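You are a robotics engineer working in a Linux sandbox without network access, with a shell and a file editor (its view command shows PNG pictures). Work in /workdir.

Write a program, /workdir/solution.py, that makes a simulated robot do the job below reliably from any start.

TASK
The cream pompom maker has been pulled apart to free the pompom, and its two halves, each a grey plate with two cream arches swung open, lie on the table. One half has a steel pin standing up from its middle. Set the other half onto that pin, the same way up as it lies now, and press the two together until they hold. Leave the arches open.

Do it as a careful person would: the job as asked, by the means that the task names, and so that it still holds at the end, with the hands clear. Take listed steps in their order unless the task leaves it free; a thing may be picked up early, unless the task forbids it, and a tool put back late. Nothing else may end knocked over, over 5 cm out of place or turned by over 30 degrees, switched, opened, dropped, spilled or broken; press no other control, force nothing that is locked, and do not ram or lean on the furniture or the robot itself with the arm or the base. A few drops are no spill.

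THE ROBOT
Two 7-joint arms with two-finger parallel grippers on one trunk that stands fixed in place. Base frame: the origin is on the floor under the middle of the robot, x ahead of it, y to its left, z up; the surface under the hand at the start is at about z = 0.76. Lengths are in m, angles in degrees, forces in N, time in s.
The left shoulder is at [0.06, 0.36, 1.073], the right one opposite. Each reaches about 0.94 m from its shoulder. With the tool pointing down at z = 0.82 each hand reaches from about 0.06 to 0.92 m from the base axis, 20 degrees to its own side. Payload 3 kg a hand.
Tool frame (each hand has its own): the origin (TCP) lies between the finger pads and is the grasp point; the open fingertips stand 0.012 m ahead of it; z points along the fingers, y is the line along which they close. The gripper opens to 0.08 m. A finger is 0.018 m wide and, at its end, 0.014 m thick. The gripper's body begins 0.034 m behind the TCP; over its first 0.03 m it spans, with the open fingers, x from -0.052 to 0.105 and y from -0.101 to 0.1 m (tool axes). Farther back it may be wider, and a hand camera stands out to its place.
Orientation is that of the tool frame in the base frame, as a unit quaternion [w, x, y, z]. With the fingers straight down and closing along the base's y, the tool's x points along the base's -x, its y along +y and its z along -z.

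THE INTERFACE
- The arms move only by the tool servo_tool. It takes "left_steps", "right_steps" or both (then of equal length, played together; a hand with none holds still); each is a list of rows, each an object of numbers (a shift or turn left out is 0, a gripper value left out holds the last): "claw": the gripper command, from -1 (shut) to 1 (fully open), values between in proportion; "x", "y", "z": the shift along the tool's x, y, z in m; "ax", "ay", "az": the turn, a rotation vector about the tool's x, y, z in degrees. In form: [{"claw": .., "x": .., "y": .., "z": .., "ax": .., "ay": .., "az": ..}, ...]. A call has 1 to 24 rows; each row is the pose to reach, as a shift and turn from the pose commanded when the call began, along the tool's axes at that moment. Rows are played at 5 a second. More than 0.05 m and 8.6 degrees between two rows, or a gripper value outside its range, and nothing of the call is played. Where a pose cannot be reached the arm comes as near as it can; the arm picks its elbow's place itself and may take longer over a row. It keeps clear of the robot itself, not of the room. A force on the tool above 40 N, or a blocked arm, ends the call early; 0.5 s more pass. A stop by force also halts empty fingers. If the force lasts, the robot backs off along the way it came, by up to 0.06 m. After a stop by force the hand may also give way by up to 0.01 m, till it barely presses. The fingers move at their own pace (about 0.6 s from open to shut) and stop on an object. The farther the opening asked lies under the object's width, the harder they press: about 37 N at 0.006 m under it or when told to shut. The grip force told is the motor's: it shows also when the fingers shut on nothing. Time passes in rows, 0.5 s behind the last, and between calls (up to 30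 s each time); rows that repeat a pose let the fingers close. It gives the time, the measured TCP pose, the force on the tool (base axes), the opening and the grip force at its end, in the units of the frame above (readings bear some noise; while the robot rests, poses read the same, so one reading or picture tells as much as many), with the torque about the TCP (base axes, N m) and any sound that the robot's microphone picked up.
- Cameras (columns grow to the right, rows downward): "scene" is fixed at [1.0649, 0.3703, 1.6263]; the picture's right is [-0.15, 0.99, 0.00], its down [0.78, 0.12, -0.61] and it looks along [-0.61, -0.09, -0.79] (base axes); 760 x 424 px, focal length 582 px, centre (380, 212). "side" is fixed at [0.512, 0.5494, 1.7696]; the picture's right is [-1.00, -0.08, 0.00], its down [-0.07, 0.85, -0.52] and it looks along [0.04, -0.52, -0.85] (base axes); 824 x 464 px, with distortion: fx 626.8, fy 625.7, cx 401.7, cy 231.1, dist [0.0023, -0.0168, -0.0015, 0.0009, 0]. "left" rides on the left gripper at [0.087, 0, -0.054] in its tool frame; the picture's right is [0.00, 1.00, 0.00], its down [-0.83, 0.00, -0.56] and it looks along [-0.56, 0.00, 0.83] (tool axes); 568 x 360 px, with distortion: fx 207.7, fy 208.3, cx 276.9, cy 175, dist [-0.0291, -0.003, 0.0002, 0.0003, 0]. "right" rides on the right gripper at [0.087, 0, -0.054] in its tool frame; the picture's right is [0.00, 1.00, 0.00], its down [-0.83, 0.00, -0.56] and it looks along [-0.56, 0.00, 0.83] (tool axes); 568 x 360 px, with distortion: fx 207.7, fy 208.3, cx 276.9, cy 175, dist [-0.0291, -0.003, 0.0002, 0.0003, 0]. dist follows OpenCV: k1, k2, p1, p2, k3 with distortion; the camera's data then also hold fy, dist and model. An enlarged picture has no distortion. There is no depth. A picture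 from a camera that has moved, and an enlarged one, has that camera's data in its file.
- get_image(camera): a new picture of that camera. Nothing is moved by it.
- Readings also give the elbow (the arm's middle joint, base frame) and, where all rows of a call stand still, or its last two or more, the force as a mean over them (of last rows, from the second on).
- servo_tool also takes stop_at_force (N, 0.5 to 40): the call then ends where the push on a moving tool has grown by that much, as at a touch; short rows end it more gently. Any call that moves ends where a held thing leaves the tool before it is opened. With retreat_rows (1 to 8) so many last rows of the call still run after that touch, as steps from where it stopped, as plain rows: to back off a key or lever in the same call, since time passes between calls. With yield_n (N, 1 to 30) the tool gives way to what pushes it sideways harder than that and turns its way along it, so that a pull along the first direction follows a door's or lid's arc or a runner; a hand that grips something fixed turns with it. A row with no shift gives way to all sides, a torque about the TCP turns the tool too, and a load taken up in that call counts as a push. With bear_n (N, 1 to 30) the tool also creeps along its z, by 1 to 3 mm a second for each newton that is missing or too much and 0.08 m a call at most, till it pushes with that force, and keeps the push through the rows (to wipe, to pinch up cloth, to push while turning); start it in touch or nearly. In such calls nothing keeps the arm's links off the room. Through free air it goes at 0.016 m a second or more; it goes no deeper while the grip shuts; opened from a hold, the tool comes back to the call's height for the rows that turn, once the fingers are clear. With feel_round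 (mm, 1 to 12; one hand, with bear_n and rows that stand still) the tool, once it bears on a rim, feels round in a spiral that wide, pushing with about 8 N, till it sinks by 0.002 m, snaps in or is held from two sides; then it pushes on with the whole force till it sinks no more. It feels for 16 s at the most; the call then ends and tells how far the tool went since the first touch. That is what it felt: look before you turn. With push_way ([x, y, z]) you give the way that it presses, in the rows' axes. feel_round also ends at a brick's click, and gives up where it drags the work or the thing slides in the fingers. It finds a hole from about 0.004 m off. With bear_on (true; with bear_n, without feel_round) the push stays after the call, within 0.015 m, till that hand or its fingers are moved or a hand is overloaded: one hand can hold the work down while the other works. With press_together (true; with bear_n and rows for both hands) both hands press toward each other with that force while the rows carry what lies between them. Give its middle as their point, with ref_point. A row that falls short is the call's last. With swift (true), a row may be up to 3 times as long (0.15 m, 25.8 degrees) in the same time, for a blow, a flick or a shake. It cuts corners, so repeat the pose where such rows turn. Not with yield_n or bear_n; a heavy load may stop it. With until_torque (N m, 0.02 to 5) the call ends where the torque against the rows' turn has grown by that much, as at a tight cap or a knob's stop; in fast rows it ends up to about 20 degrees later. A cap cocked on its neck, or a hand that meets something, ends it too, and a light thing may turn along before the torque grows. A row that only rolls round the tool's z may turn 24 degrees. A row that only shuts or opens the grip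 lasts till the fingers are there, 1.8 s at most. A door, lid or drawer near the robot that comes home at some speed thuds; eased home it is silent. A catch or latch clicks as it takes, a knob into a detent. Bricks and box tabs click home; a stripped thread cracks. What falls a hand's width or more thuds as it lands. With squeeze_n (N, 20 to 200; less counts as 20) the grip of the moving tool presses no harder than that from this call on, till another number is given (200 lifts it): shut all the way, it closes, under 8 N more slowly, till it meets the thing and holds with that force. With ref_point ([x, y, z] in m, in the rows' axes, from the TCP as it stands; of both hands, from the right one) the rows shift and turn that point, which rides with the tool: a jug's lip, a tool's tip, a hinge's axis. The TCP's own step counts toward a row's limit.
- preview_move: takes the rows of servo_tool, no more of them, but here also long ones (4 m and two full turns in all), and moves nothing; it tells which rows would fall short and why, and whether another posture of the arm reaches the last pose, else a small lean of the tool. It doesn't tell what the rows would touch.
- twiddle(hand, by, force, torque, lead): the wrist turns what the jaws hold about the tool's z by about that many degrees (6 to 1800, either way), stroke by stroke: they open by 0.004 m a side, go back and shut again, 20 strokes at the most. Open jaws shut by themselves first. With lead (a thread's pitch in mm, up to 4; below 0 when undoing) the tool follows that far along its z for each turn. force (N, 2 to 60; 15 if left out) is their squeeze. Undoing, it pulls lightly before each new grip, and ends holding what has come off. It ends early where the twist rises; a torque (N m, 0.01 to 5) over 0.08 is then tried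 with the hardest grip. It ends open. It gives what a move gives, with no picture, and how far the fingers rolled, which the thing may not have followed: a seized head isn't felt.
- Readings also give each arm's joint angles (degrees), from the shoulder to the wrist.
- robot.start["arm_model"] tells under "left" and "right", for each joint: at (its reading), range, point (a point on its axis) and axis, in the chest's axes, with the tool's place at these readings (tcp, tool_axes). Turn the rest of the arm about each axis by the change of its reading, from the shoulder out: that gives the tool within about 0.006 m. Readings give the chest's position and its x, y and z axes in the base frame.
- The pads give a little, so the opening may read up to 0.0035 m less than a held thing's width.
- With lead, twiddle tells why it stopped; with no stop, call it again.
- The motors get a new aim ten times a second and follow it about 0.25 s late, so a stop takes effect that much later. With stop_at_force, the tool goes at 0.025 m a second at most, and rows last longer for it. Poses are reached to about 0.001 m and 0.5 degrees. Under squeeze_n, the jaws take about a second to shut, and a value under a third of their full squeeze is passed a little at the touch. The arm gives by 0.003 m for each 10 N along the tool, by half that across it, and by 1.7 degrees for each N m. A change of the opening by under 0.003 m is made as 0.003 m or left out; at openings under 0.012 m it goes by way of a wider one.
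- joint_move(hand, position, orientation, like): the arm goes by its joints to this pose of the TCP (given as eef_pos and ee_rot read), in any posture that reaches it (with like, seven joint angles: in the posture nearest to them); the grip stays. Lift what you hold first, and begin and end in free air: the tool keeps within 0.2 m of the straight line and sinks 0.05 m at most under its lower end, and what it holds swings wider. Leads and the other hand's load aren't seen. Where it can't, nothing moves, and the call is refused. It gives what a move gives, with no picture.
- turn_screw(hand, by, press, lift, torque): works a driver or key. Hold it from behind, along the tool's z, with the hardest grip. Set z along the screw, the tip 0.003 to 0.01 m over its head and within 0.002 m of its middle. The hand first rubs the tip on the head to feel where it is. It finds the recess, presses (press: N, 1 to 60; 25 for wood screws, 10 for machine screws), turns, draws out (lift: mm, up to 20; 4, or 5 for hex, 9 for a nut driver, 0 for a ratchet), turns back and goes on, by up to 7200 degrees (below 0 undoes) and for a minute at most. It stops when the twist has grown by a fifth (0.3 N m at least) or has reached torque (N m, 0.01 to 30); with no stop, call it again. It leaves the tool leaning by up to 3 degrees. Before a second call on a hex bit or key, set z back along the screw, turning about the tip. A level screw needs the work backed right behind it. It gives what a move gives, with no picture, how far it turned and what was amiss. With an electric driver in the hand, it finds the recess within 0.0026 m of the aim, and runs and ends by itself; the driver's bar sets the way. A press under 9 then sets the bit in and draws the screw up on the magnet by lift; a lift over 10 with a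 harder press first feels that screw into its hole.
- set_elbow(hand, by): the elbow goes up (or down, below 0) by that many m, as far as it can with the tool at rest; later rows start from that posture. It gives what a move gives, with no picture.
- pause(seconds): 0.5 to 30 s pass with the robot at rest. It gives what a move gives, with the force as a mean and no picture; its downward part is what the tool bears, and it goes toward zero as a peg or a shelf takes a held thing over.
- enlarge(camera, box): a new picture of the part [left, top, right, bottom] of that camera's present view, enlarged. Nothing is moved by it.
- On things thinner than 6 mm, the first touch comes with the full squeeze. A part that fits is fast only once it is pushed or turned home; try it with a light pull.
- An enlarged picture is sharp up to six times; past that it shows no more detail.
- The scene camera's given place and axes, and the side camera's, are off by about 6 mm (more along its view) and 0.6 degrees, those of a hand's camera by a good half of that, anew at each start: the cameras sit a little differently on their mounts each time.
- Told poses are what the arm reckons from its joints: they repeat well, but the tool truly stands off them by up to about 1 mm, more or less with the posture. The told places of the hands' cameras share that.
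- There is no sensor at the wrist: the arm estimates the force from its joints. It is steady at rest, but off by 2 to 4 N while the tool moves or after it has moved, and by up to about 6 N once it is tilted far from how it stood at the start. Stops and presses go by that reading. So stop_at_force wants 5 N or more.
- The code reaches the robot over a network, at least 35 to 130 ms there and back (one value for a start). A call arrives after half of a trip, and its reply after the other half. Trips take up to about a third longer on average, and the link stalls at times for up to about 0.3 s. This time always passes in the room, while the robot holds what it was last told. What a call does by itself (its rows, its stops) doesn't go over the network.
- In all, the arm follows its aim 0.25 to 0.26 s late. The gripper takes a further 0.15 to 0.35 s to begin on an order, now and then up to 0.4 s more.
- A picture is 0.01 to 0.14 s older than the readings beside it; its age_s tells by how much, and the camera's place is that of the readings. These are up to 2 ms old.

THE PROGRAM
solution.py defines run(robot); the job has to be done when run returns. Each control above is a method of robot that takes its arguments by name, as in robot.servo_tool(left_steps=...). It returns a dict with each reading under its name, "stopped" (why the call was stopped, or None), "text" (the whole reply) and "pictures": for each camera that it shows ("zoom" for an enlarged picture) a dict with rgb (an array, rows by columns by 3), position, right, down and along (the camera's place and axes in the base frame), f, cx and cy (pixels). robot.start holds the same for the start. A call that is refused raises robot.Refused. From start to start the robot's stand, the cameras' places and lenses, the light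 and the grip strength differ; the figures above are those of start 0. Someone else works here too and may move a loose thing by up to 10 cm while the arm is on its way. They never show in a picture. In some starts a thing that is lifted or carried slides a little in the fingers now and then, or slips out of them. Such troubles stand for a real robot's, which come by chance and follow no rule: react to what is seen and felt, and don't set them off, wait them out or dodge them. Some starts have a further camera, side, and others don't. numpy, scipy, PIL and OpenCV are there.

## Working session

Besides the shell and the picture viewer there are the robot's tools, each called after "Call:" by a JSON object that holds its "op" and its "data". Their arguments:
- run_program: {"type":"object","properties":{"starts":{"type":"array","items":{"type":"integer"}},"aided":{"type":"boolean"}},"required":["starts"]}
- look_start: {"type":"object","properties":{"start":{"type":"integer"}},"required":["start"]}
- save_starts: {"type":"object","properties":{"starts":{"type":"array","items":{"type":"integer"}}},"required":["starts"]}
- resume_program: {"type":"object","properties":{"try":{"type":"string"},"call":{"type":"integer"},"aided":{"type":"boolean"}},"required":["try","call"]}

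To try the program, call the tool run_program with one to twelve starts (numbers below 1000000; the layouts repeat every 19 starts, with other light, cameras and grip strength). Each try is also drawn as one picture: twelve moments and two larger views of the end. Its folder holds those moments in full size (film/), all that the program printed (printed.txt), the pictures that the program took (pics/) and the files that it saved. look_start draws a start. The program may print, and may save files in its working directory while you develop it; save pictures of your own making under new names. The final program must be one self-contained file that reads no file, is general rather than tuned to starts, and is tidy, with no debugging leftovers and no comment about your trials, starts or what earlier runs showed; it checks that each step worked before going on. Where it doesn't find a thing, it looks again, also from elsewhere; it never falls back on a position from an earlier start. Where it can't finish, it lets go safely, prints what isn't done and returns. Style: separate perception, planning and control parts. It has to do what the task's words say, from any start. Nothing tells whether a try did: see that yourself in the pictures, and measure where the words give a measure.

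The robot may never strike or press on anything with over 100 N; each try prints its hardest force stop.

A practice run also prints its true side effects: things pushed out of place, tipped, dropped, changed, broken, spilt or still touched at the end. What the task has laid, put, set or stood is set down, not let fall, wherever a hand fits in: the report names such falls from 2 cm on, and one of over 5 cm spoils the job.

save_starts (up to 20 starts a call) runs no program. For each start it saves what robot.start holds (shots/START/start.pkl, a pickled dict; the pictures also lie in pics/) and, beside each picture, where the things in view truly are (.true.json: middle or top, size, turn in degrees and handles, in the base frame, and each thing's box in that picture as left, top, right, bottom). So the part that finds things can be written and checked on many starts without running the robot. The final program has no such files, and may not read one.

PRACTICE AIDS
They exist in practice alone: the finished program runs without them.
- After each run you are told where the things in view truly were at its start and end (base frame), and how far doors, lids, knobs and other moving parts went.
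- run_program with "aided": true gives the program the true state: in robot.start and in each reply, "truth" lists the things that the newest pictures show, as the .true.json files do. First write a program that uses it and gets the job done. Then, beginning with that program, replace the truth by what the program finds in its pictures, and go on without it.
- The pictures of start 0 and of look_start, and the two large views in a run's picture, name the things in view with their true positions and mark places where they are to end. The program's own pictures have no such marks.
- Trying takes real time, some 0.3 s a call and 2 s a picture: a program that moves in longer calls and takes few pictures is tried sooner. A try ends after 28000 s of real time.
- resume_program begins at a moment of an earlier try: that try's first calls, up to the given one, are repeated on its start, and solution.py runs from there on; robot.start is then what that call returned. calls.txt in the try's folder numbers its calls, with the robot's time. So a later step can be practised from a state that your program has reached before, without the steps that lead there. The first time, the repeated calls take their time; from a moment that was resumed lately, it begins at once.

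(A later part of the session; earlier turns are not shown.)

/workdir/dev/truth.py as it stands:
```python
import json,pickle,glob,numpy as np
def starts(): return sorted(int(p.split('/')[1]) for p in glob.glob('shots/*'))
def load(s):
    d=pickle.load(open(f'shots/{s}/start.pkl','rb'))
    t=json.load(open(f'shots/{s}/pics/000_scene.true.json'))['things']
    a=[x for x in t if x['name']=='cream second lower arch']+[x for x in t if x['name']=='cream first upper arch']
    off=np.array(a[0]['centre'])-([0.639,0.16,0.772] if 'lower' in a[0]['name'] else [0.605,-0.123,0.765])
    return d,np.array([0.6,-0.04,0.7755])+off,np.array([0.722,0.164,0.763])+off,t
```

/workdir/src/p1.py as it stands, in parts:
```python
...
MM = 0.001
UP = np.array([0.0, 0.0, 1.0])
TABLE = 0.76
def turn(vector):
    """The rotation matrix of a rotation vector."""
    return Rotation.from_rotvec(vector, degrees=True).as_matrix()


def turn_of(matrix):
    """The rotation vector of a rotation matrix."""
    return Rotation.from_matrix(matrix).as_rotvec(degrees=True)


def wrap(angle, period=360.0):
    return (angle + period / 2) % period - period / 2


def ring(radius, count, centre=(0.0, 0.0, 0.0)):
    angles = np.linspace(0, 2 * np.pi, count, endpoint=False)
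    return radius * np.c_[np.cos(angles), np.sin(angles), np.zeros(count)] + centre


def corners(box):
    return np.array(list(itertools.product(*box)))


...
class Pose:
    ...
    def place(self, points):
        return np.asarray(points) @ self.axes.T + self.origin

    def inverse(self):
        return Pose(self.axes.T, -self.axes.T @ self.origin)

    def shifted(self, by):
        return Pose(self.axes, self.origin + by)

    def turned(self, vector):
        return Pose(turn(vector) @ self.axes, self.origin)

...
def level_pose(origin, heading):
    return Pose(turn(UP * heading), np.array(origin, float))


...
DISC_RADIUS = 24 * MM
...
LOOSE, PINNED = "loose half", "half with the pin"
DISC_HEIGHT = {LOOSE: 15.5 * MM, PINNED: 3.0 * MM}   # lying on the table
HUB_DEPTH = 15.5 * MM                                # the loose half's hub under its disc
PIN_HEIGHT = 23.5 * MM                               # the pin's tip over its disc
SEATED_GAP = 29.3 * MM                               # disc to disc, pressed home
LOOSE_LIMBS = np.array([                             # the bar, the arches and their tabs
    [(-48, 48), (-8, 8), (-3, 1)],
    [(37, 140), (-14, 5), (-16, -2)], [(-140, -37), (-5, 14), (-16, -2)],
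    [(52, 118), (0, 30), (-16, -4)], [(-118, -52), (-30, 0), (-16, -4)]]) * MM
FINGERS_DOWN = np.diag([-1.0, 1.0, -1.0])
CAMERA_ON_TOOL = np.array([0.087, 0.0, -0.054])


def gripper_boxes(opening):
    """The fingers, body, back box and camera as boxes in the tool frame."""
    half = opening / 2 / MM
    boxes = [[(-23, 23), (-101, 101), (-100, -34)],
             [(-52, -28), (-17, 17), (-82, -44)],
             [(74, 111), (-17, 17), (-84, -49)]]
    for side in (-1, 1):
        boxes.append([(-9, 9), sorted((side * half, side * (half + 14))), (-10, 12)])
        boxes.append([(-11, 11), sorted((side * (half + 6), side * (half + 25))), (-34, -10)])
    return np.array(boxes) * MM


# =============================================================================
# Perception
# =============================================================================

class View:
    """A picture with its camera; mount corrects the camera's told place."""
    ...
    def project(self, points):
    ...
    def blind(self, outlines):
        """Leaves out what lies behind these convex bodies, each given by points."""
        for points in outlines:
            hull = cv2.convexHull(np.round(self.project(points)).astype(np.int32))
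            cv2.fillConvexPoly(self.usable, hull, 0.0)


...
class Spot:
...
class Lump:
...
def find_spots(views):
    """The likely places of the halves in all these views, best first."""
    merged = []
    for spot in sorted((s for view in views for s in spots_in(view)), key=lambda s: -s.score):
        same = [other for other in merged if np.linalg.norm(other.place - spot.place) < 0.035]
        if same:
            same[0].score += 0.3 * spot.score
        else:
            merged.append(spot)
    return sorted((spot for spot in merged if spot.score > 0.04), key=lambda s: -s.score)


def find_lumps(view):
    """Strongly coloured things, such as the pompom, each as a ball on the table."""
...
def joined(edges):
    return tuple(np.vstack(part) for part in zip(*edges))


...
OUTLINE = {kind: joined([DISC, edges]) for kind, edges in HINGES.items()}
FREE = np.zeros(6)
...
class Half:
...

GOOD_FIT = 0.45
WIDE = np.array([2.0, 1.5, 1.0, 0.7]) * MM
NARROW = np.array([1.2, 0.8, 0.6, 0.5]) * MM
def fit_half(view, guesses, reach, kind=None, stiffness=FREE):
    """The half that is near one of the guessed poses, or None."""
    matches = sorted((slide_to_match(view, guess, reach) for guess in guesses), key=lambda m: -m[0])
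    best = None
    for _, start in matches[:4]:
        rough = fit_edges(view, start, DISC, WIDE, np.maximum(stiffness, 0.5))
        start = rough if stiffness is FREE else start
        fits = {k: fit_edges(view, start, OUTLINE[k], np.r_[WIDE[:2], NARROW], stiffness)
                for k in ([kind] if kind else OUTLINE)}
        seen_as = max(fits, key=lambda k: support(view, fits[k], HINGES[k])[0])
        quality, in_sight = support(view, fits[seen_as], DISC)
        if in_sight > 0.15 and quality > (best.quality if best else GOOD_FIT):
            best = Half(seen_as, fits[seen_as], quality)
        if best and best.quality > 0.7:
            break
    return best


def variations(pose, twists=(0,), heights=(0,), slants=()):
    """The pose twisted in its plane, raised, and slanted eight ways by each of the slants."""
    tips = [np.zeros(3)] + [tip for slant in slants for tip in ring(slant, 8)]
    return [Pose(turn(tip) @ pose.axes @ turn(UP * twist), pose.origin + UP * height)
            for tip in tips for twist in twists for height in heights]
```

View /workdir/view/tclose.png

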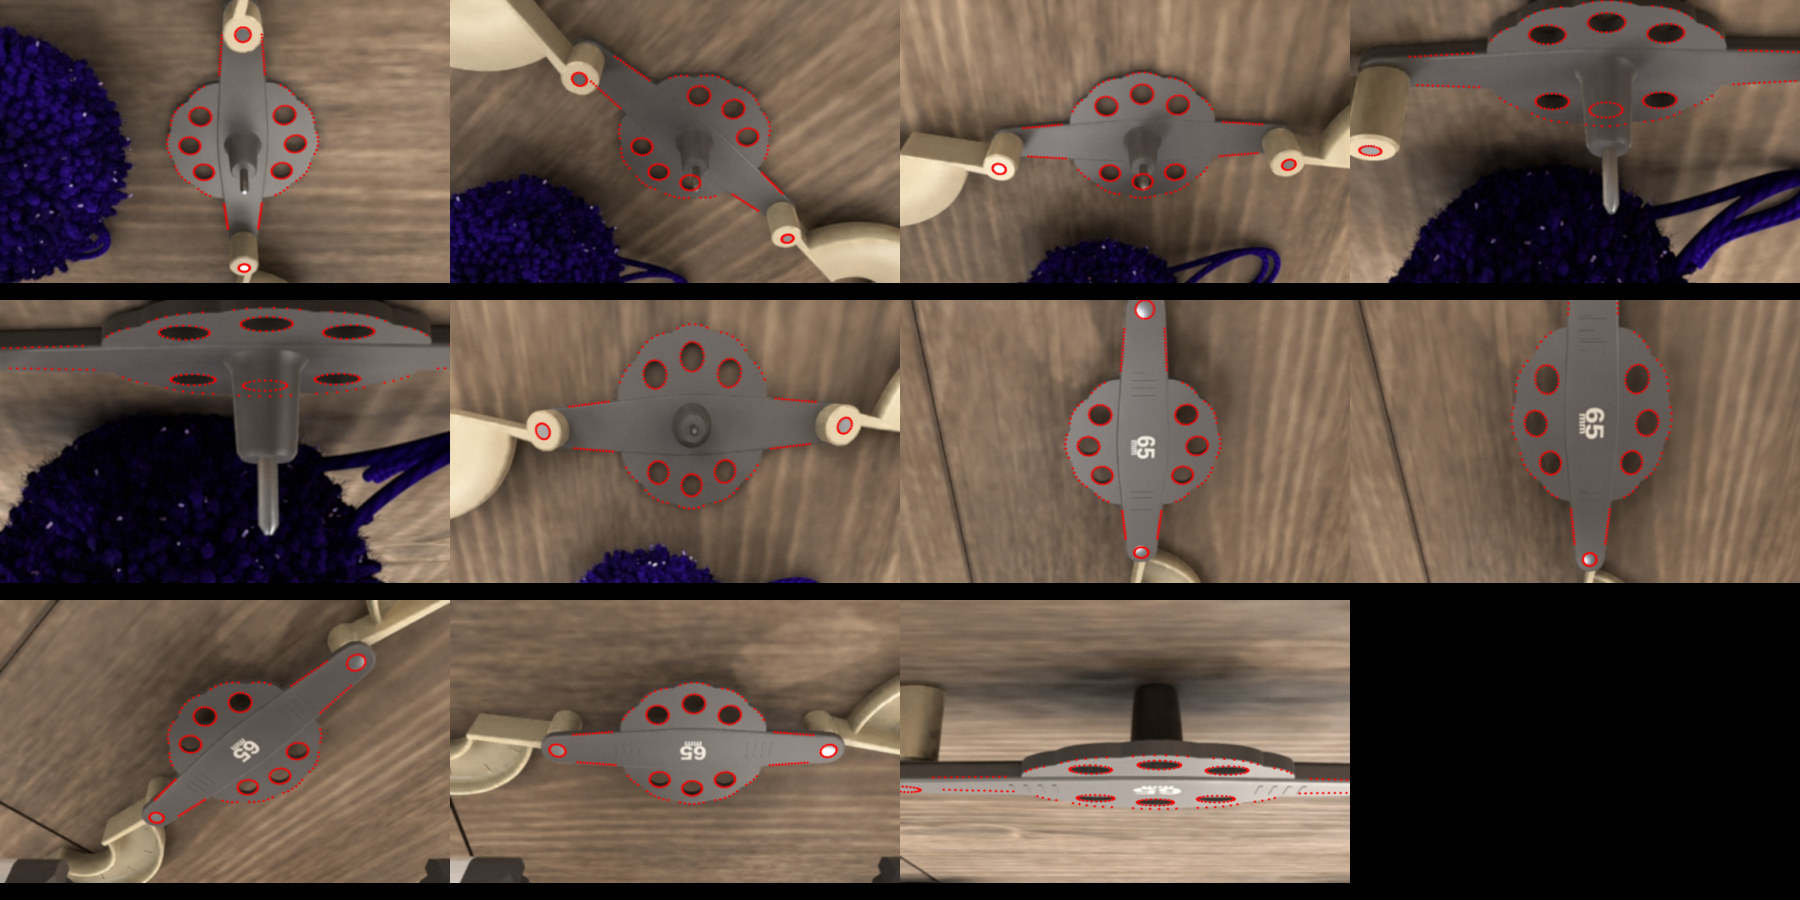

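```bash
cd /workdir && cat > dev/tcoarse.py <<'EOF'
import sys,time;sys.path[:0]=['dev','src']
from p1 import *
import truth
from multiprocessing import Pool
np.set_printoptions(precision=2,suppress=True,linewidth=200)
cams=sys.argv[1].split(',')
def one(s):
    d,U,L,t=truth.load(s)
    views=[View(p) for c,p in d['pictures'].items() if c in cams]
    sp=find_spots(views); r=dict(U=(0,0,0,99),L=(0,0,0,99),F=(0,None))
    for i,x in enumerate(sp):
        for n,T,h in (('U',U,90),('L',L,1)):
            e=np.linalg.norm(x.place-T[:2])
            if e<0.03:
                if r[n][0]==0: r[n]=(x.score,e*1000,abs(wrap(x.heading-h,180)),i)
                break
        else:
            if x.score>r['F'][0]: r['F']=(x.score,x.place-(U[:2]-[0.6,-0.04]))
    return r
if __name__=='__main__':
    S=truth.starts(); R=Pool(4).map(one,S)
    for n in 'UL':
        a=np.array([r[n] for r in R]); print(n,'score pct',np.percentile(a[:,0],[0,5,25,50]),'max err',a[:,1].max().round(),'max head',a[:,2].max(),'ranks',np.unique(a[:,3],return_counts=True))
    for s,r in sorted(zip(S,R),key=lambda x:-x[1]['F'][0])[:6]: print(s,round(r['F'][0],2),r['F'][1],'U %.2f L %.2f'%(r['U'][0],r['L'][0]))
EOF
nproc; python3 dev/tcoarse.py scene,left,right; python3 dev/tcoarse.py scene
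```

```text
2
U score pct [1.02 1.11 1.27 1.36] max err 22.0 max head 3.0 ranks (array([0.]), array([59]))
L score pct [0.54 0.65 0.83 0.89] max err 17.0 max head 5.0 ranks (array([1.]), array([59]))
46 0.58 [0.84 0.56] U 1.10 L 0.68
21 0.5 [0.63 0.63] U 1.23 L 0.66
48 0.46 [0.95 0.55] U 1.52 L 1.12
18 0.46 [0.65 0.63] U 1.42 L 0.84
5 0.45 [0.63 0.63] U 1.34 L 0.89
54 0.45 [0.63 0.63] U 1.36 L 0.84
U score pct [0.49 0.55 0.67 0.82] max err 24.0 max head 3.0 ranks (array([0., 1.]), array([51,  8]))
L score pct [0.37 0.46 0.56 0.6 ] max err 18.0 max head 5.0 ranks (array([0., 1.]), array([ 8, 51]))
32 0.36 [ 0.63 -0.57] U 0.74 L 0.59
45 0.29 [ 0.64 -0.57] U 1.01 L 0.73
34 0.25 [ 0.58 -0.51] U 0.77 L 0.53
55 0.24 [0.59 0.61] U 1.11 L 0.67
2 0.23 [0.27 0.4 ] U 1.10 L 0.71
10 0.23 [ 0.56 -0.51] U 1.03 L 0.62
```

```bash
cd /workdir && python3 - <<'EOF'
s=open('src/p1.py').read()
s=s.replace('''def gripper_boxes(opening):
    """The fingers, body, back box and camera as boxes in the tool frame."""
    half = opening / 2 / MM
    boxes = [[(-23, 23), (-101, 101), (-100, -34)],
             [(-52, -28), (-17, 17), (-82, -44)],
             [(74, 111), (-17, 17), (-84, -49)]]
    for side in (-1, 1):
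        boxes.append([(-9, 9), sorted((side * half, side * (half + 14))), (-10, 12)])
        boxes.append([(-11, 11), sorted((side * (half + 6), side * (half + 25))), (-34, -10)])
    return np.array(boxes) * MM
''','''def gripper_boxes(opening):
    """The body, the box at its back and the fingers, in the tool frame."""
    half = opening / 2 / MM
    boxes = [[(-23, 23), (-101, 101), (-70, -34)], [(-52, -28), (-17, 17), (-82, -44)]]
    for side in (-1, 1):
        boxes.append([(-9, 9), sorted((side * half, side * (half + 14))), (-10, 12)])
        boxes.append([(-11, 11), sorted((side * (half + 6), side * (half + 25))), (-34, -10)])
    return np.array(boxes) * MM


def loose_bodies(pose):
    """The loose half as convex bodies, each given by points."""
    disc = np.vstack([ring(DISC_RADIUS, 16), ring(DISC_RADIUS, 16, -3 * MM * UP)])
    hub = np.vstack([ring(5 * MM, 8), ring(4 * MM, 8, -HUB_DEPTH * UP)])
    return [pose.place(points) for points in (disc, hub, *map(corners, LOOSE_LIMBS))]
''')
s=s.replace('''CAMERA_ON_TOOL = np.array([0.087, 0.0, -0.054])
''','')
s=s.replace("spot.score > 0.04","spot.score > 0.12")
open('src/p1.py','w').write(s)
EOF
cat > src/p2.py <<'EOF'


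def fit_mount(sightings):
    """The correction of a hand camera's told place, from views of one half at rest.

    sightings: (told camera pose, half) pairs. Gives the correction and the worst misfit.
    """
    kind, first = sightings[0][1].kind, sightings[0][1].pose

    def mount_of(values):
        return Pose(turn(values[:3]), values[3:6] * MM)

    def misfit(values):
        height = TABLE + DISC_HEIGHT[kind] + values[8] * MM
        truth = level_pose((*(first.origin[:2] + values[6:8] * MM), height), first.heading + values[9])
        terms = []
        for told, half in sightings:
            seen = told @ mount_of(values) @ told.inverse() @ half.pose
            twist = wrap(seen.heading - truth.heading, 180)
            terms += [*(seen.origin - truth.origin) / (0.4 * MM), *seen.axes[:2, 2] / np.radians(0.4), twist / 0.3]
        return np.r_[terms, values[:3] / 0.4, values[3:6] / 4.0, values[8] / 1.0]

    fit = least_squares(misfit, np.zeros(10))
    return mount_of(fit.x), np.abs(fit.fun).max()


LYING = np.array([4.0, 4.0, 0, 0, 0, 0])


class Eye:
    """The camera on a hand."""

    def __init__(self, robot, hand):
        self.robot, self.hand = robot, hand
        self.lens = View(robot.start["pictures"][hand.side])
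        self.on_tool = hand.pose.inverse() @ self.lens.told
        self.mount = None

    def _view(self, picture):
        view = View(picture, self.mount)
        view.blind(self.hand.pose.place(corners(box)) for box in gripper_boxes(self.hand.opening))
        return view

    def whole(self):
        return self._view(self.robot.get_image(camera=self.hand.side)["pictures"][self.hand.side])

    def zoom(self, *places, radius=0.052):
        """An enlarged picture of the table round these places, as far as they are in sight."""
        self.lens.camera = self.hand.pose @ self.on_tool
        if self.mount:
            self.lens.camera = self.lens.camera @ self.mount
        pixels = self.lens.project(np.vstack([ring(radius, 16, place) for place in places]))
        size = np.array(self.lens.rgb.shape[1::-1])
        low = np.clip(pixels.min(axis=0), 0, size - 60)
        high = np.clip(pixels.max(axis=0), low + 60, size)
        box = [int(value) for value in (*low, *high)]
        return self._view(self.robot.enlarge(camera=self.hand.side, box=box)["pictures"]["zoom"])

    def half_at(self, pose, kind=None, behind=None):
        """The half that lies within a few mm of this pose; behind: a loose half that may hide it."""
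        view = self.zoom(pose.origin)
        if behind:
            view.blind(loose_bodies(behind))
        half = fit_half(view, variations(pose, (-4, 0, 4)), 8 * MM, kind, LYING if pose.slant < 3 else FREE)
        debug_view(view, half)  #DBG
        return half

    def half_near(self, spot, behind=None):
        """The half, of either kind, that is within a few cm of this spot."""
        guess = level_pose((*spot.place, TABLE + 9 * MM), spot.heading)
        view = self.zoom(guess.origin, radius=0.075)
        if behind:
            view.blind(loose_bodies(behind))
        half = (fit_half(view, variations(guess, (-7, 0, 7), (-6 * MM, 6 * MM)), 0.03, None, LYING)
                or fit_half(view, variations(guess, (-14, -7, 0, 7, 14), (8 * MM, 23 * MM), (0, 14)), 0.03))
        debug_view(view, half)  #DBG
        return half and self.half_at(half.pose, None, behind)

    def held_half(self, view, grip):
        """The pose of the half in the fingers; grip: where it last sat in the tool frame."""
        guess = self.hand.pose @ grip
        pivots = [guess.turned(self.hand.pose.axes[:, 1] * angle) for angle in (-30, -20, -10, 10, 20, 30)]
        half = fit_half(view, [guess], 6 * MM, LOOSE)
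        if not half or half.quality < SURE_FIT:
            other = fit_half(view, [p for pivot in pivots + [guess] for p in
                                    variations(pivot, (-8, 0, 8), (-5 * MM, 0, 5 * MM))], 12 * MM, LOOSE)
            half = max(filter(None, (half, other)), key=lambda h: h.quality, default=None)
        return half and half.pose

    def pair(self, grip, pinned):
        """The poses of the held half and of the half under it, from one picture."""
        view = self.zoom((self.hand.pose @ grip).origin, pinned.origin, radius=0.046)
        held = self.held_half(view, grip)
        if not held:
            debug_view(view)  #DBG
            return None, None
        view.blind(loose_bodies(Pose(held.axes, held.origin)))
        upright = level_pose(pinned.origin, pinned.heading)
        under = fit_half(view, variations(upright, (-4, 0, 4)), 10 * MM, PINNED, LYING)
        debug_view(view, Half(LOOSE, held, 1), under)  #DBG
        return held, under and under.pose


def lies_plausibly(half):
    """False for the makers of other sizes, which seem too near or too far."""
    rise = half.pose.origin[2] - TABLE - DISC_HEIGHT[half.kind]
    return -9 * MM < rise < (30 * MM if half.kind == LOOSE else 9 * MM)


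# =============================================================================
# Planning
# =============================================================================

OPEN_WIDTH = 62 * MM
TCP_OVER_DISC = 1.8 * MM
HOVER = 0.075


def tool_axes(yaw, tilt):
    """Fingers down, turned by yaw, and leaning by tilt so that the camera's side rises."""
    return turn(UP * yaw) @ FINGERS_DOWN @ turn((0, tilt, 0))


class Reach:
    """What one arm can get at."""
    WRIST_RADIUS, WRIST_OFFSET, WRIST_TO_TCP = 0.719, 0.088, 0.207
    ROLL_MIDDLE, ROLL_SPAN = -45.0, 175.0

    def __init__(self, side):
        self.sign = 1 if side == "left" else -1
        self.shoulder = np.array([0.06, 0.36 * self.sign, 1.073])

    def bearing(self, place):
        return np.degrees(np.arctan2(place[1] - self.shoulder[1], place[0] - self.shoulder[0]))

    def yaw(self, pose):
        """The tool's yaw, counted on through the range of the wrist's last joint."""
        middle = self.bearing(pose.origin) + self.sign * self.ROLL_MIDDLE
        return middle + wrap(np.degrees(np.arctan2(-pose.axes[0, 1], pose.axes[1, 1])) - middle)

    def spare_roll(self, pose):
        return self.ROLL_SPAN - abs(self.yaw(pose) - self.bearing(pose.origin) - self.sign * self.ROLL_MIDDLE)

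    def spare_length(self, pose):
        along = pose.axes[:, 2]
        to_shoulder = self.shoulder - pose.origin + self.WRIST_TO_TCP * along
        across = to_shoulder - (to_shoulder @ along) * along
        return self.WRIST_RADIUS - np.linalg.norm(to_shoulder - self.WRIST_OFFSET * across / np.linalg.norm(across))

    def viewpoint(self, place, roll=-180.0, tilt=22.0, height=0.10):
        """A pose for looking down at a place; at a roll of -180 the camera is on the far side."""
        pose = Pose(tool_axes(self.bearing(place) + self.sign * roll, tilt), np.array([*place[:2], TABLE + height]))
        inward = np.append(self.shoulder[:2] - place[:2], 0.0)
        while self.spare_length(pose) < 0.015:
            pose = pose.shifted(5 * MM * inward / np.linalg.norm(inward))
        return pose

    def parked(self):
        return Pose(FINGERS_DOWN, self.shoulder + (0.34, 0.14 * self.sign, -0.073))


def clearance(pose, boxes, lumps):
    """The least gap between boxes, given in this pose's frame, and any of the lumps."""
    gaps = [1.0]
    for lump in lumps:
        local = pose.inverse().place(lump.centre)
        gaps.append(np.linalg.norm(local - np.clip(local, boxes[..., 0], boxes[..., 1]), axis=1).min() - lump.radius)
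    return min(gaps)


def shortfall(value, wanted):
    return max(0.0, 1 - value / wanted) ** 2


def strain(reach, tool, lumps):
    """How awkward a pose of the tool is: zero with room to spare, infinite out of reach."""
    length, roll = reach.spare_length(tool), reach.spare_roll(tool)
    if length < 2 * MM or roll < 2:
        return np.inf
    gap = clearance(tool, gripper_boxes(OPEN_WIDTH - 6 * MM), lumps)
    return 3 * shortfall(length, 0.03) + 2 * shortfall(roll, 20) + shortfall(gap, 6 * MM)


def grips():
    """The ways to hold the disc, between its bar and its holes: the half in the tool frame, and a cost."""
    for angle, tilt in itertools.product((45, 135, 225, 315), (4, 10, 16, 22, 28, 34)):
        axes = tool_axes(angle, tilt)
        yield Pose(axes, -axes[:, 2] * TCP_OVER_DISC).inverse(), ((tilt - 18) / 20) ** 2


def plan_seat(reach, grip, pinned, lumps):
    """The cost and heading of the best way to seat the held half: if possible, bar over bar."""
    options = []
    for twist in range(0, 360, 15):
        seat = level_pose(pinned.origin + UP * SEATED_GAP, pinned.heading + twist)
        cost = (strain(reach, seat @ grip.inverse(), lumps) + abs(wrap(twist, 180)) / 25
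                + shortfall(clearance(seat, LOOSE_LIMBS, lumps), 6 * MM))
        options.append((cost, twist))
    return min(options)


def plan_grip(reach, loose, pinned, lumps):
    """The cost of the best grip for both taking and seating the loose half, and that grip."""
    return min(((cost + strain(reach, loose @ grip.inverse(), lumps) + plan_seat(reach, grip, pinned, lumps)[0], grip)
                for grip, cost in grips()), key=lambda option: option[0])


def carrying_height(start, end, lumps):
    """A height for the disc at which its hub and arches clear the pin and what stands on the way."""
    way = np.linspace(start, end, 12)[:, :2]
    tops = [lump.centre[2] + lump.radius for lump in lumps
            if np.linalg.norm(way - lump.centre[:2], axis=1).min() < 0.15 + lump.radius]
    return max(tops + [TABLE + DISC_HEIGHT[PINNED] + PIN_HEIGHT + 0.015]) + HUB_DEPTH + 0.012


def over_pin(held, pinned, gap, heading=None):
    """Where the held half has to be: level, on the pin's axis, at this gap from disc to disc."""
    return level_pose(pinned.origin + UP * gap, held.heading if heading is None else heading)


# =============================================================================
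# Control
# =============================================================================

class Setback(Exception):
    """A step has not worked."""


class Hand:
    """Moves one arm and keeps its newest readings."""

    def __init__(self, robot, side):
        self.robot, self.side, self.reach = robot, side, Reach(side)
        self._read(robot.start)
        self.aim = self.pose

    def _read(self, reply):
        w, x, y, z = reply[self.side + "_ee_rot"]
        self.pose = Pose(Rotation.from_quat([x, y, z, w]).as_matrix(), np.array(reply[self.side + "_eef_pos"]))
        self.force = np.array(reply[self.side + "_wrist_force"])
        self.opening = reply[self.side + "_opening"]
        self.sounds = " ".join(line for line in reply.get("text", "").splitlines() if line.startswith("heard"))

    @property
    def holds_disc(self):
        return abs(self.opening - 2 * DISC_RADIUS + 2 * MM) < 5 * MM

    def _play(self, poses, claw=None, **options):
        """Plays one call; gives the reason if it was stopped."""
        rows = []
        for pose in poses:
            change = self.aim.inverse() @ pose
            row = dict(zip(("x", "y", "z", "ax", "ay", "az"), map(float, (*change.origin, *turn_of(change.axes)))))
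            rows.append(row if claw is None else {**row, "claw": claw})
        reply = self.robot.servo_tool(**{self.side + "_steps": rows}, **options)
        self._read(reply)
        self.aim = self.pose if reply["stopped"] else poses[-1]
        debug_move(self, reply)  #DBG
        return reply["stopped"]

    def _path(self, target, fractions):
        """Poses on the way to the target; the yaw goes round the way that the wrist allows."""
        start = self.aim
        sweep = self.reach.yaw(target) - self.reach.yaw(start)
        rest = turn_of(start.axes.T @ turn(-UP * sweep) @ target.axes)
        return [Pose(turn(UP * sweep * part) @ start.axes @ turn(rest * part),
                     start.origin + (target.origin - start.origin) * part) for part in fractions]

    def move(self, target, speed=0.15):
        """Goes to a pose through free air, easing in and out."""
        distance = np.linalg.norm(target.origin - self.aim.origin)
        angle = max(abs(self.reach.yaw(target) - self.reach.yaw(self.aim)),
                    np.linalg.norm(turn_of(self.aim.axes.T @ target.axes)))
        rows = max(distance / (speed / 5), angle / 5, 1)
        legs = int(np.ceil(rows / 22))
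        eased = (1 - np.cos(np.linspace(0, np.pi, int(np.ceil(rows / legs)) + 1)[1:])) / 2
        for poses in [self._path(target, (leg + np.r_[eased, 1.0]) / legs) for leg in range(legs)]:
            stopped = self._play(poses)
            if stopped:
                raise Setback(f"the {self.side} arm was stopped: {stopped}")

    def travel(self, target):
        """Goes to a pose, across at the greater height and straight up or down for the rest."""
        rise = target.origin[2] - self.aim.origin[2]
        if abs(rise) > 0.02:
            self.move(self.aim.shifted(UP * rise) if rise > 0 else target.shifted(-UP * rise))
        self.move(target)

    def feel(self, target, force=9.0):
        """Goes slowly to a pose near by; false if something was touched on the way."""
        rows = int(np.clip(np.linalg.norm(target.origin - self.aim.origin) / 0.005, 2, 22))
        return not self._play(self._path(target, np.r_[1:rows + 1, rows] / rows), stop_at_force=force)

    def nudge(self, target):
        """Makes a small step and comes to rest; gives the reason if it was stopped."""
        return self._play(self._path(target, (0.5, 1.0, 1.0, 1.0)))

    def open(self, width):
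        self._play([self.aim] * 4, claw=float(np.clip(width / 0.04 - 1, -1, 1)))

    def shut(self):
        self._play([self.aim] * 6, claw=-1.0)


# =============================================================================
# The job
# =============================================================================

ATTEMPTS = 6
TIP_GAP = PIN_HEIGHT + HUB_DEPTH     # disc to disc when the hub's mouth is at the pin's tip
HARDEST_PRESS = 36.0


class Job:
    def __init__(self, robot):
        self.robot = robot
        self.hands = {side: Hand(robot, side) for side in ("left", "right")}
        self.eyes = {side: Eye(robot, hand) for side, hand in self.hands.items()}
        self.spots = find_spots([View(picture) for picture in robot.start["pictures"].values()])
        self.hand = self.eye = self.grip = None
        self.halves, self.lumps = {}, {}

    @property
    def obstacles(self):
        return [lump for near in self.lumps.values() for lump in near]

    # ---- Finding the halves

    def choose_hand(self):
        def stretch(side):
            shoulder = self.hands[side].reach.shoulder[:2]
            return max((np.linalg.norm(spot.place - shoulder) for spot in self.spots[:2]), default=0.0)

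        side = min(self.hands, key=stretch)
        self.hand, self.eye = self.hands[side], self.eyes[side]
        for other in self.hands.values():
            if other is not self.hand:
                other.travel(other.reach.parked())

    def calibrate(self, half):
        """Learns how the camera sits on the hand by viewing a half from three sides."""
        sightings = []
        for roll, tilt in ((-90, 5), (-145, 28), (-200, 12)):
            self.hand.move(self.hand.reach.viewpoint(half.pose.origin, roll, tilt))
            view = self.eye.zoom(half.pose.origin, radius=0.06)
            seen = fit_half(view, variations(half.pose, (-4, 0, 4)), 0.02, half.kind)
            debug_view(view, seen)  #DBG
            if not seen:
                return
            sightings.append((view.told, seen))
        mount, misfit = fit_mount(sightings)
        print("mount", turn_of(mount.axes), mount.origin / MM, misfit)  #DBG
        if misfit < 5:
            self.eye.mount = mount

    def note(self, half, behind=None):
        """Keeps a half's pose and what stands round it."""
        view = self.eye.whole()
        if behind:
            view.blind(loose_bodies(behind))
        self.halves[half.kind] = half.pose
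        self.lumps[half.kind] = [lump for lump in find_lumps(view)
                                 if np.linalg.norm(lump.centre - half.pose.origin) < 0.2]
        print("noted", half.kind, half.pose.origin / MM, round(half.pose.heading, 1), round(half.pose.slant, 1), round(half.quality, 2), [(l.centre / MM, round(l.radius / MM)) for l in self.lumps[half.kind]])  #DBG

    def inspect(self, spot):
        self.hand.travel(self.hand.reach.viewpoint(spot.place))
        half = self.eye.half_near(spot)
        if half and lies_plausibly(half) and not self.eye.mount:
            self.calibrate(half)
            half = self.eye.mount and self.eye.half_near(Spot(half.pose.origin[:2], half.pose.heading, 1.0))
        if half and lies_plausibly(half):
            self.note(half)

    def look_over_table(self, place):
        """New spots from a high viewpoint."""
        self.hand.travel(self.hand.reach.viewpoint(place, height=0.24))
        scene = View(self.robot.get_image(camera="scene")["pictures"]["scene"])
        self.spots = find_spots([self.eye.whole(), scene])

    def survey(self):
        """Finds both halves, looking again from other places while one is missing."""
        self.halves = {}
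        lookouts = [spot.place for spot in self.spots[:2]] + [np.array([0.6, y]) for y in (0.0, 0.25, -0.25)]
        for lookout in [None] + lookouts:
            if lookout is not None:
                self.look_over_table(lookout)
            for spot in self.spots[:2 if lookout is None else 4]:
                if all(np.linalg.norm(spot.place - pose.origin[:2]) > 0.035 for pose in self.halves.values()):
                    self.inspect(spot)
                if len(self.halves) == 2:
                    self.spots = [Spot(pose.origin[:2], pose.heading, 1.0) for pose in self.halves.values()]
                    return
        raise Setback("both halves were not found")

    # ---- Taking the loose half

    def confirm_loose(self):
        """Looks at the loose half again; false if it is no longer where it was."""
        before = self.halves[LOOSE]
        half = self.eye.half_at(before, LOOSE)
        if not half:
            return False
        self.halves[LOOSE] = half.pose
        return True

    def take(self):
        hand = self.hand
        cost, grip = plan_grip(hand.reach, self.halves[LOOSE], self.halves[PINNED], self.obstacles)
        print("plan", cost, (self.halves[LOOSE] @ grip.inverse()).axes[:, 2], hand.reach.yaw(self.halves[LOOSE] @ grip.inverse()))  #DBG
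        if np.isinf(cost):
            raise Setback("a half is out of reach")
        hand.travel((self.halves[LOOSE] @ grip.inverse()).shifted(UP * HOVER))
        hand.open(OPEN_WIDTH)
        for height in (0.025, 0.0):
            if not self.confirm_loose():
                raise Setback("the loose half has been moved")
            if not hand.feel((self.halves[LOOSE] @ grip.inverse()).shifted(UP * height)):
                raise Setback("the fingers touched something on their way down")
        planned = self.halves[LOOSE]
        if not self.confirm_loose() or np.linalg.norm(self.halves[LOOSE].origin - planned.origin) > 4 * MM:
            raise Setback("the loose half has been moved")
        hand.shut()
        if not hand.holds_disc:
            raise Setback("the fingers missed the disc")
        self.grip = hand.pose.inverse() @ self.halves[LOOSE]

    # ---- Bringing it onto the pin

    def place_held(self, pose):
        """The tool pose that puts the held half at this pose."""
        return pose @ self.grip.inverse()

    def carry(self):
        hand, loose, pinned = self.hand, self.halves[LOOSE], self.halves[PINNED]
        cost, twist = plan_seat(hand.reach, self.grip, pinned, self.obstacles)
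        print("seat", cost, twist)  #DBG
        if np.isinf(cost):
            raise Setback("the pin is out of reach")
        height = carrying_height(hand.pose.origin, pinned.origin, self.obstacles)
        hand.move(hand.aim.shifted(UP * (height - (hand.pose @ self.grip).origin[2])), 0.06)
        hand.move(self.place_held(level_pose((*pinned.origin[:2], height), pinned.heading + twist)), 0.08)

    def see_pair(self):
        """Measures both halves afresh; gives the held one and the one with the pin."""
        if not self.hand.holds_disc:
            raise Setback("the half has slipped out of the fingers")
        held, pinned = self.eye.pair(self.grip, self.halves[PINNED])
        if not held:
            raise Setback("the half in the fingers can't be made out")
        self.grip = self.hand.pose.inverse() @ held
        if pinned:
            self.halves[PINNED] = pinned
            print("pair", (held.origin - pinned.origin) / MM, "slant", np.degrees(held.axes[:2, 2]), np.degrees(pinned.axes[:2, 2]), "twist", round(wrap(held.heading - pinned.heading, 180), 1), "grip", self.grip.origin / MM, "low", pinned.origin / MM)  #DBG
        return held, pinned

    def correct(self, held, wanted):
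        """The aim that takes the held half from where it is seen to where it is wanted."""
        return wanted @ held.inverse() @ self.hand.aim

    def find_pin_again(self, held):
        """Looks for the half with the pin while holding the other."""
        view = self.eye.whole()
        view.blind(loose_bodies(held))
        scene = View(self.robot.get_image(camera="scene")["pictures"]["scene"])
        for spot in find_spots([view, scene])[:4]:
            if np.linalg.norm(spot.place - self.halves[PINNED].origin[:2]) < 0.18:
                half = self.eye.half_near(spot, held)
                if half and half.kind == PINNED and lies_plausibly(half):
                    return self.note(half, held)
        raise Setback("the half with the pin is no longer where it was")

    def line_up(self):
        """Ends with the hub just over the pin's tip."""
        for _ in range(3):
            self.carry()
            held, pinned = self.see_pair()
            if pinned:
                break
            self.find_pin_again(held)
        else:
            raise Setback("the half with the pin can't be made out")
        for gap in [TIP_GAP + 10 * MM] + [TIP_GAP + 2.5 * MM, TIP_GAP + 7 * MM] * 4:
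            self.hand.move(self.correct(held, over_pin(held, pinned, gap)), 0.04)
            held, pinned = self.see_pair()
            if not pinned:
                raise Setback("the half with the pin has been moved")
            if gap < TIP_GAP + 4 * MM and off_axis(held, pinned) < 0.6 * MM and held.slant < 1.5:
                return held, pinned
        raise Setback("the hub does not line up with the pin")

    def set_on_pin(self):
        held, pinned = self.line_up()
        touched = not self.hand.feel(self.correct(held, over_pin(held, pinned, SEATED_GAP + 3.5 * MM)), 7.0)
        held, pinned = self.see_pair()
        if not pinned or off_axis(held, pinned) > 2 * MM or gap_between(held, pinned) > TIP_GAP - 3 * MM:
            raise Setback("the hub has missed the pin")

    # ---- Pressing it home

    def press(self):
        """Presses in steps, against the arm's drift, till the joint snaps; tells whether it did."""
        hand = self.hand
        start, start_aim, rest = hand.pose, hand.aim, hand.force
        snapped = False
        for step in [5 * MM] + [2 * MM] * 14:
            drift = (hand.pose.origin - start.origin) * (1, 1, 0)
            stopped = hand.nudge(hand.aim.shifted(-UP * step - drift))
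            snapped = "snap" in hand.sounds
            if snapped or stopped or hand.force[2] > HARDEST_PRESS or not hand.holds_disc:
                break
        hand.move(start_aim.shifted(-UP * 3.0 * MM), 0.03)
        return snapped

    def holds_together(self):
        """Lifts a little, sees whether the lower half comes along, and sets it down again."""
        hand = self.hand
        held, pinned = self.see_pair()
        down = hand.aim
        hand.move(down.shifted(UP * 6 * MM), 0.02)
        self.halves[PINNED] = self.halves[PINNED].shifted(UP * 3 * MM)
        held, pinned = self.see_pair()
        hand.move(down, 0.02)
        return bool(pinned) and gap_between(held, pinned) < SEATED_GAP + 2 * MM

    def release(self):
        hand = self.hand
        hand.open(OPEN_WIDTH - 4 * MM)
        self.grip = None
        hand.move(hand.aim.shifted(UP * HOVER), 0.06)

    def recover(self):
        """Puts down what is held and gets the hand clear."""
        hand = self.hand
        if self.grip and hand.holds_disc:
            home = level_pose(self.halves[LOOSE].origin, self.halves[LOOSE].heading)
            height = carrying_height(hand.pose.origin, home.origin, self.obstacles)
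            hand.move(hand.aim.shifted(UP * (height - (hand.pose @ self.grip).origin[2])), 0.06)
            hand.move(self.place_held(level_pose((*home.origin[:2], height), home.heading)), 0.08)
            hand.feel(self.place_held(home), 7.0)
        self.release()

    def attempt(self):
        self.survey()
        self.take()
        self.set_on_pin()
        snapped = self.press()
        print("snapped", snapped)  #DBG
        if not self.holds_together():
            raise Setback("the halves do not hold together")
        self.release()


def off_axis(held, pinned):
    """How far the hub's mouth is from the pin's axis."""
    return np.linalg.norm((held.place(-UP * HUB_DEPTH) - pinned.origin)[:2])


def gap_between(held, pinned):
    return held.origin[2] - pinned.origin[2]


def run(robot):
    job = Job(robot)
    job.choose_hand()
    for _ in range(ATTEMPTS):
        try:
            job.attempt()
            print("Done: the halves are pressed together and hold.")
            return
        except Setback as setback:
            print(f"Setback: {setback}.")
            job.recover()
    print("Not done: the halves are not joined.")
EOF
cat > src/dbg.py <<'EOF'


# debugging helpers
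import pickle
np.set_printoptions(precision=1, suppress=True, linewidth=220)
_count = [0]
def debug_view(view, *halves):
    _count[0] += 1
    im = view.rgb[..., ::-1].copy()
    im[view.usable < 0.5] = (im[view.usable < 0.5] * 0.8 + (40, 0, 0)).astype(np.uint8)
    for half in halves:
        if half:
            for p in view.project(half.pose.place(OUTLINE[half.kind][0])):
                cv2.circle(im, tuple(int(v) for v in np.round(p * 16)), 12, (0, 0, 255) if half.kind == LOOSE else (0, 255, 0), -1, cv2.LINE_AA, 4)
    cv2.putText(im, f"{_count[0]} " + " ".join(f"{h.quality:.2f}" if h else "none" for h in halves), (4, 16), 0, 0.5, (0, 255, 255))
    cv2.imwrite(f"dbg{_count[0]:02d}.png", im)
    state = {k: (v if not isinstance(v, Pose) else (v.axes, v.origin)) for k, v in view.__dict__.items() if k != "tones"}
    pickle.dump((state, [h and (h.kind, h.pose.axes, h.pose.origin, h.quality) for h in halves]), open(f"dbg{_count[0]:02d}.pkl", "wb"))
    log("view", _count[0], [h and (h.kind[:5], round(float(h.quality), 2)) for h in halves])
def debug_move(hand, reply):
    extra = [l for l in reply["text"].split("\n") if not l.startswith(("left", "right", "chest", "clock"))]
    log(f"t={reply['clock']}", hand.side[0], "pos", hand.pose.origin / MM, "err", (hand.pose.origin - hand.aim.origin) / MM, turn_of(hand.pose.axes @ hand.aim.axes.T), "F", hand.force, "open", hand.opening, reply[hand.side + "_gripper_force"], reply["stopped"] or "", extra or "")
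def log(*a):
    with open("log.txt", "a") as f:
        print(*a, file=f)
EOF
cat > build.py <<'EOF'
import re,sys
final=len(sys.argv)>1
s=open('src/p1.py').read()+open('src/p2.py').read()
if final:
    s=''.join(l for l in s.splitlines(True) if not l.rstrip().endswith('#DBG'))
else:
    s=re.sub(r'(?m)^(\s*)print\((.*)\)  #DBG',r'\1log(\2)',s)
    s=re.sub(r'(?m)^(\s*)print\((.*)\)$',r'\1print(\2); log(\2)',s)
    s+=open('src/dbg.py').read()
open('solution.py','w').write(s)
compile(s,'solution.py','exec')
EOF
python3 - <<'EOF'
s=open('/workdir/src/p1.py').read()
s=s.replace("GOOD_FIT = 0.45\n","GOOD_FIT, SURE_FIT = 0.45, 0.7\n").replace("best.quality > 0.7","best.quality > SURE_FIT")
s=s.replace("for tip in ring(slant, 8)]","if slant for tip in ring(slant, 8)]")
open('/workdir/src/p1.py','w').write(s)
EOF
python3 build.py && python3 -c "
import solution as s,numpy as np,time
for off in ((0,0),(0.05,-0.05),(0.1,-0.05)):
    o=np.r_[off,0]
    U=s.level_pose(o+(0.6,-0.04,0.7755),90);L=s.level_pose(o+(0.722,0.164,0.763),1);lum=[s.Lump(o+(0.709,0.098,0.787),0.032)]
    r=s.Reach('left');t=time.time();c,g=s.plan_grip(r,U,L,lum);T=U@g.inverse();c2,tw=s.plan_seat(r,g,L,lum);T2=s.level_pose(L.origin+s.UP*s.SEATED_GAP,1+tw)@g.inverse()
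    print(c,time.time()-t,r.yaw(T),180-T.slant,r.yaw(T2),r.spare_length(T2),r.spare_roll(T),s.clearance(T2,s.gripper_boxes(0.056),lum))
"
```

```text
0.010000000000000002 0.033153533935546875 -225.0 15.999999999999972 46.000000000000014 0.08369174460907092 31.522619317204715 0.013089585308460251
0.010000000000000002 0.03095078468322754 -225.0 15.999999999999972 -133.99999999999997 0.0696802700040452 32.328081300064696 0.008519437195073407
0.14121036812234233 0.027727365493774414 -224.99999999999997 15.999999999999972 -133.99999999999997 0.02372599725560287 30.105767789013726 0.008519437195073393
```

```bash
cd /workdir && python3 - <<'EOF'
s=open('src/p2.py').read()
s=s.replace('''def plan_seat(reach, grip, pinned, lumps):
    """The cost and heading of the best way to seat the held half: if possible, bar over bar."""
    options = []
    for twist in range(0, 360, 15):
        seat = level_pose(pinned.origin + UP * SEATED_GAP, pinned.heading + twist)
        cost = (strain(reach, seat @ grip.inverse(), lumps) + abs(wrap(twist, 180)) / 25
                + shortfall(clearance(seat, LOOSE_LIMBS, lumps), 6 * MM))
''','''def plan_seat(reach, tool, grip, pinned, lumps):
    """The cost and twist of the best way to seat the held half: if possible, bar over bar."""
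    options = []
    for twist in range(0, 360, 15):
        seat = level_pose(pinned.origin + UP * SEATED_GAP, pinned.heading + twist)
        seating = seat @ grip.inverse()
        cost = (strain(reach, seating, lumps) + shortfall(clearance(seat, LOOSE_LIMBS, lumps), 6 * MM)
                + abs(wrap(twist, 180)) / 25 + abs(reach.yaw(seating) - reach.yaw(tool)) / 600)
''')
s=s.replace('''    return min(((cost + strain(reach, loose @ grip.inverse(), lumps) + plan_seat(reach, grip, pinned, lumps)[0], grip)
                for grip, cost in grips()), key=lambda option: option[0])
''','''    options = []
    for grip, cost in grips():
        tool = loose @ grip.inverse()
        options.append((cost + strain(reach, tool, lumps) + plan_seat(reach, tool, grip, pinned, lumps)[0], grip))
    return min(options, key=lambda option: option[0])
''')
s=s.replace("plan_seat(hand.reach, self.grip, pinned","plan_seat(hand.reach, hand.pose, self.grip, pinned")
open('src/p2.py','w').write(s)
EOF
python3 build.py
```

```text
(no output)
```

Call:
{"op": "run_program", "data": {"starts": [0]}}

```text
start 0: the program ran to its end; ended at 76 s after 50 calls; force stops 0; side effects: none; picture: runs/013_start0/film.png
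truly, at the start (base frame, m): cream first upper arch middle [0.605, -0.123, 0.765], turned to 172.0 degrees (shut 0.0, open 180.0); pompom maker half middle [0.6, -0.04, 0.768], turned -90.0 degrees; cream second upper arch middle [0.597, 0.043, 0.765], turned to 168.0 degrees (shut 0.0, open 180.0); orange first upper arch middle [0.599, 0.604, 0.781], turned to 0.0 degrees (shut 0.0, open 180.0); comb middle [0.575, 0.78, 0.762], turned -82.0 degrees; orange first lower arch middle [0.599, 0.604, 0.772], turned to 0.0 degrees (shut 0.0, open 180.0); pompom maker half middle [0.615, 0.605, 0.785], turned -98.0 degrees; pompom hanging loop middle [0.725, 0.049, 0.765]; pompom maker middle [0.615, 0.605, 0.768], turned -98.0 degrees; pompom middle [0.709, 0.098, 0.786]; orange second upper arch middle [0.631, 0.606, 0.781], turned to -0.0 degrees (shut 0.0, open 180.0); loose yarn middle [0.707, -0.321, 0.773]; orange second lower arch middle [0.631, 0.606, 0.772], turned to -0.0 degrees (shut 0.0, open 180.0); cream second lower arch middle [0.639, 0.16, 0.772], turned to 168.0 degrees (shut 0.0, open 180.0); pompom maker half middle [0.6, 0.46, 0.785], turned -78.0 degrees; red first upper arch middle [0.594, 0.455, 0.782], turned to 0.0 degrees (shut 0.0, open 180.0)
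truly, at the end (base frame, m): pompom maker half middle [0.722, 0.164, 0.785], turned 1.0 degrees; pompom middle [0.709, 0.098, 0.786]; pompom maker middle [0.722, 0.164, 0.768], turned 1.0 degrees; cream first upper arch middle [0.804, 0.171, 0.781], turned to 172.0 degrees (shut 0.0, open 180.0); cream second upper arch middle [0.638, 0.16, 0.781], turned to 168.0 degrees (shut 0.0, open 180.0); cream first lower arch middle [0.804, 0.171, 0.772], turned to 172.0 degrees (shut 0.0, open 180.0); cream second lower arch middle [0.638, 0.16, 0.772], turned to 168.0 degrees (shut 0.0, open 180.0); long pompom tie middle [0.759, 0.094, 0.765]; short pompom tie middle [0.755, 0.094, 0.763]; yarn snippet middle [0.758, 0.248, 0.761], turned -98.0 degrees; pompom hanging loop middle [0.725, 0.049, 0.765]; pompom tie middle [0.718, 0.405, 0.764]; yarn snippet middle [0.67, 0.4, 0.761], turned 4.0 degrees; cereal bowl middle [0.97, 0.09, 0.794], turned -90.0 degrees; index card middle [0.575, -0.455, 0.761], turned -87.0 degrees; pompom middle [0.746, 0.452, 0.78]
truly, parts that move: cream first upper arch turns from 0 (shut) to 180 (open) degrees: 172 at the start, 172 to 172 on the way, 172 at the end; cream second upper arch turns from 0 (shut) to 180 (open) degrees: 168 at the start, 168 to 168 on the way, 168 at the end; orange first upper arch turns from 0 (shut) to 180 (open) degrees: 0 at the start, 0 to 0 on the way, 0 at the end; orange first lower arch turns from 0 (shut) to 180 (open) degrees: 0 at the start, 0 to 0 on the way, 0 at the end; orange second upper arch turns from 0 (shut) to 180 (open) degrees: -0 at the start, -0 to -0 on the way, -0 at the end; orange second lower arch turns from 0 (shut) to 180 (open) degrees: -0 at the start, -0 to -0 on the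 way, -0 at the end; cream second lower arch turns from 0 (shut) to 180 (open) degrees: 168 at the start, 168 to 168 on the way, 168 at the end; red first upper arch turns from 0 (shut) to 180 (open) degrees: 0 at the start, 0 to 0 on the way, 0 at the end
Done: the halves are pressed together and hold.
```

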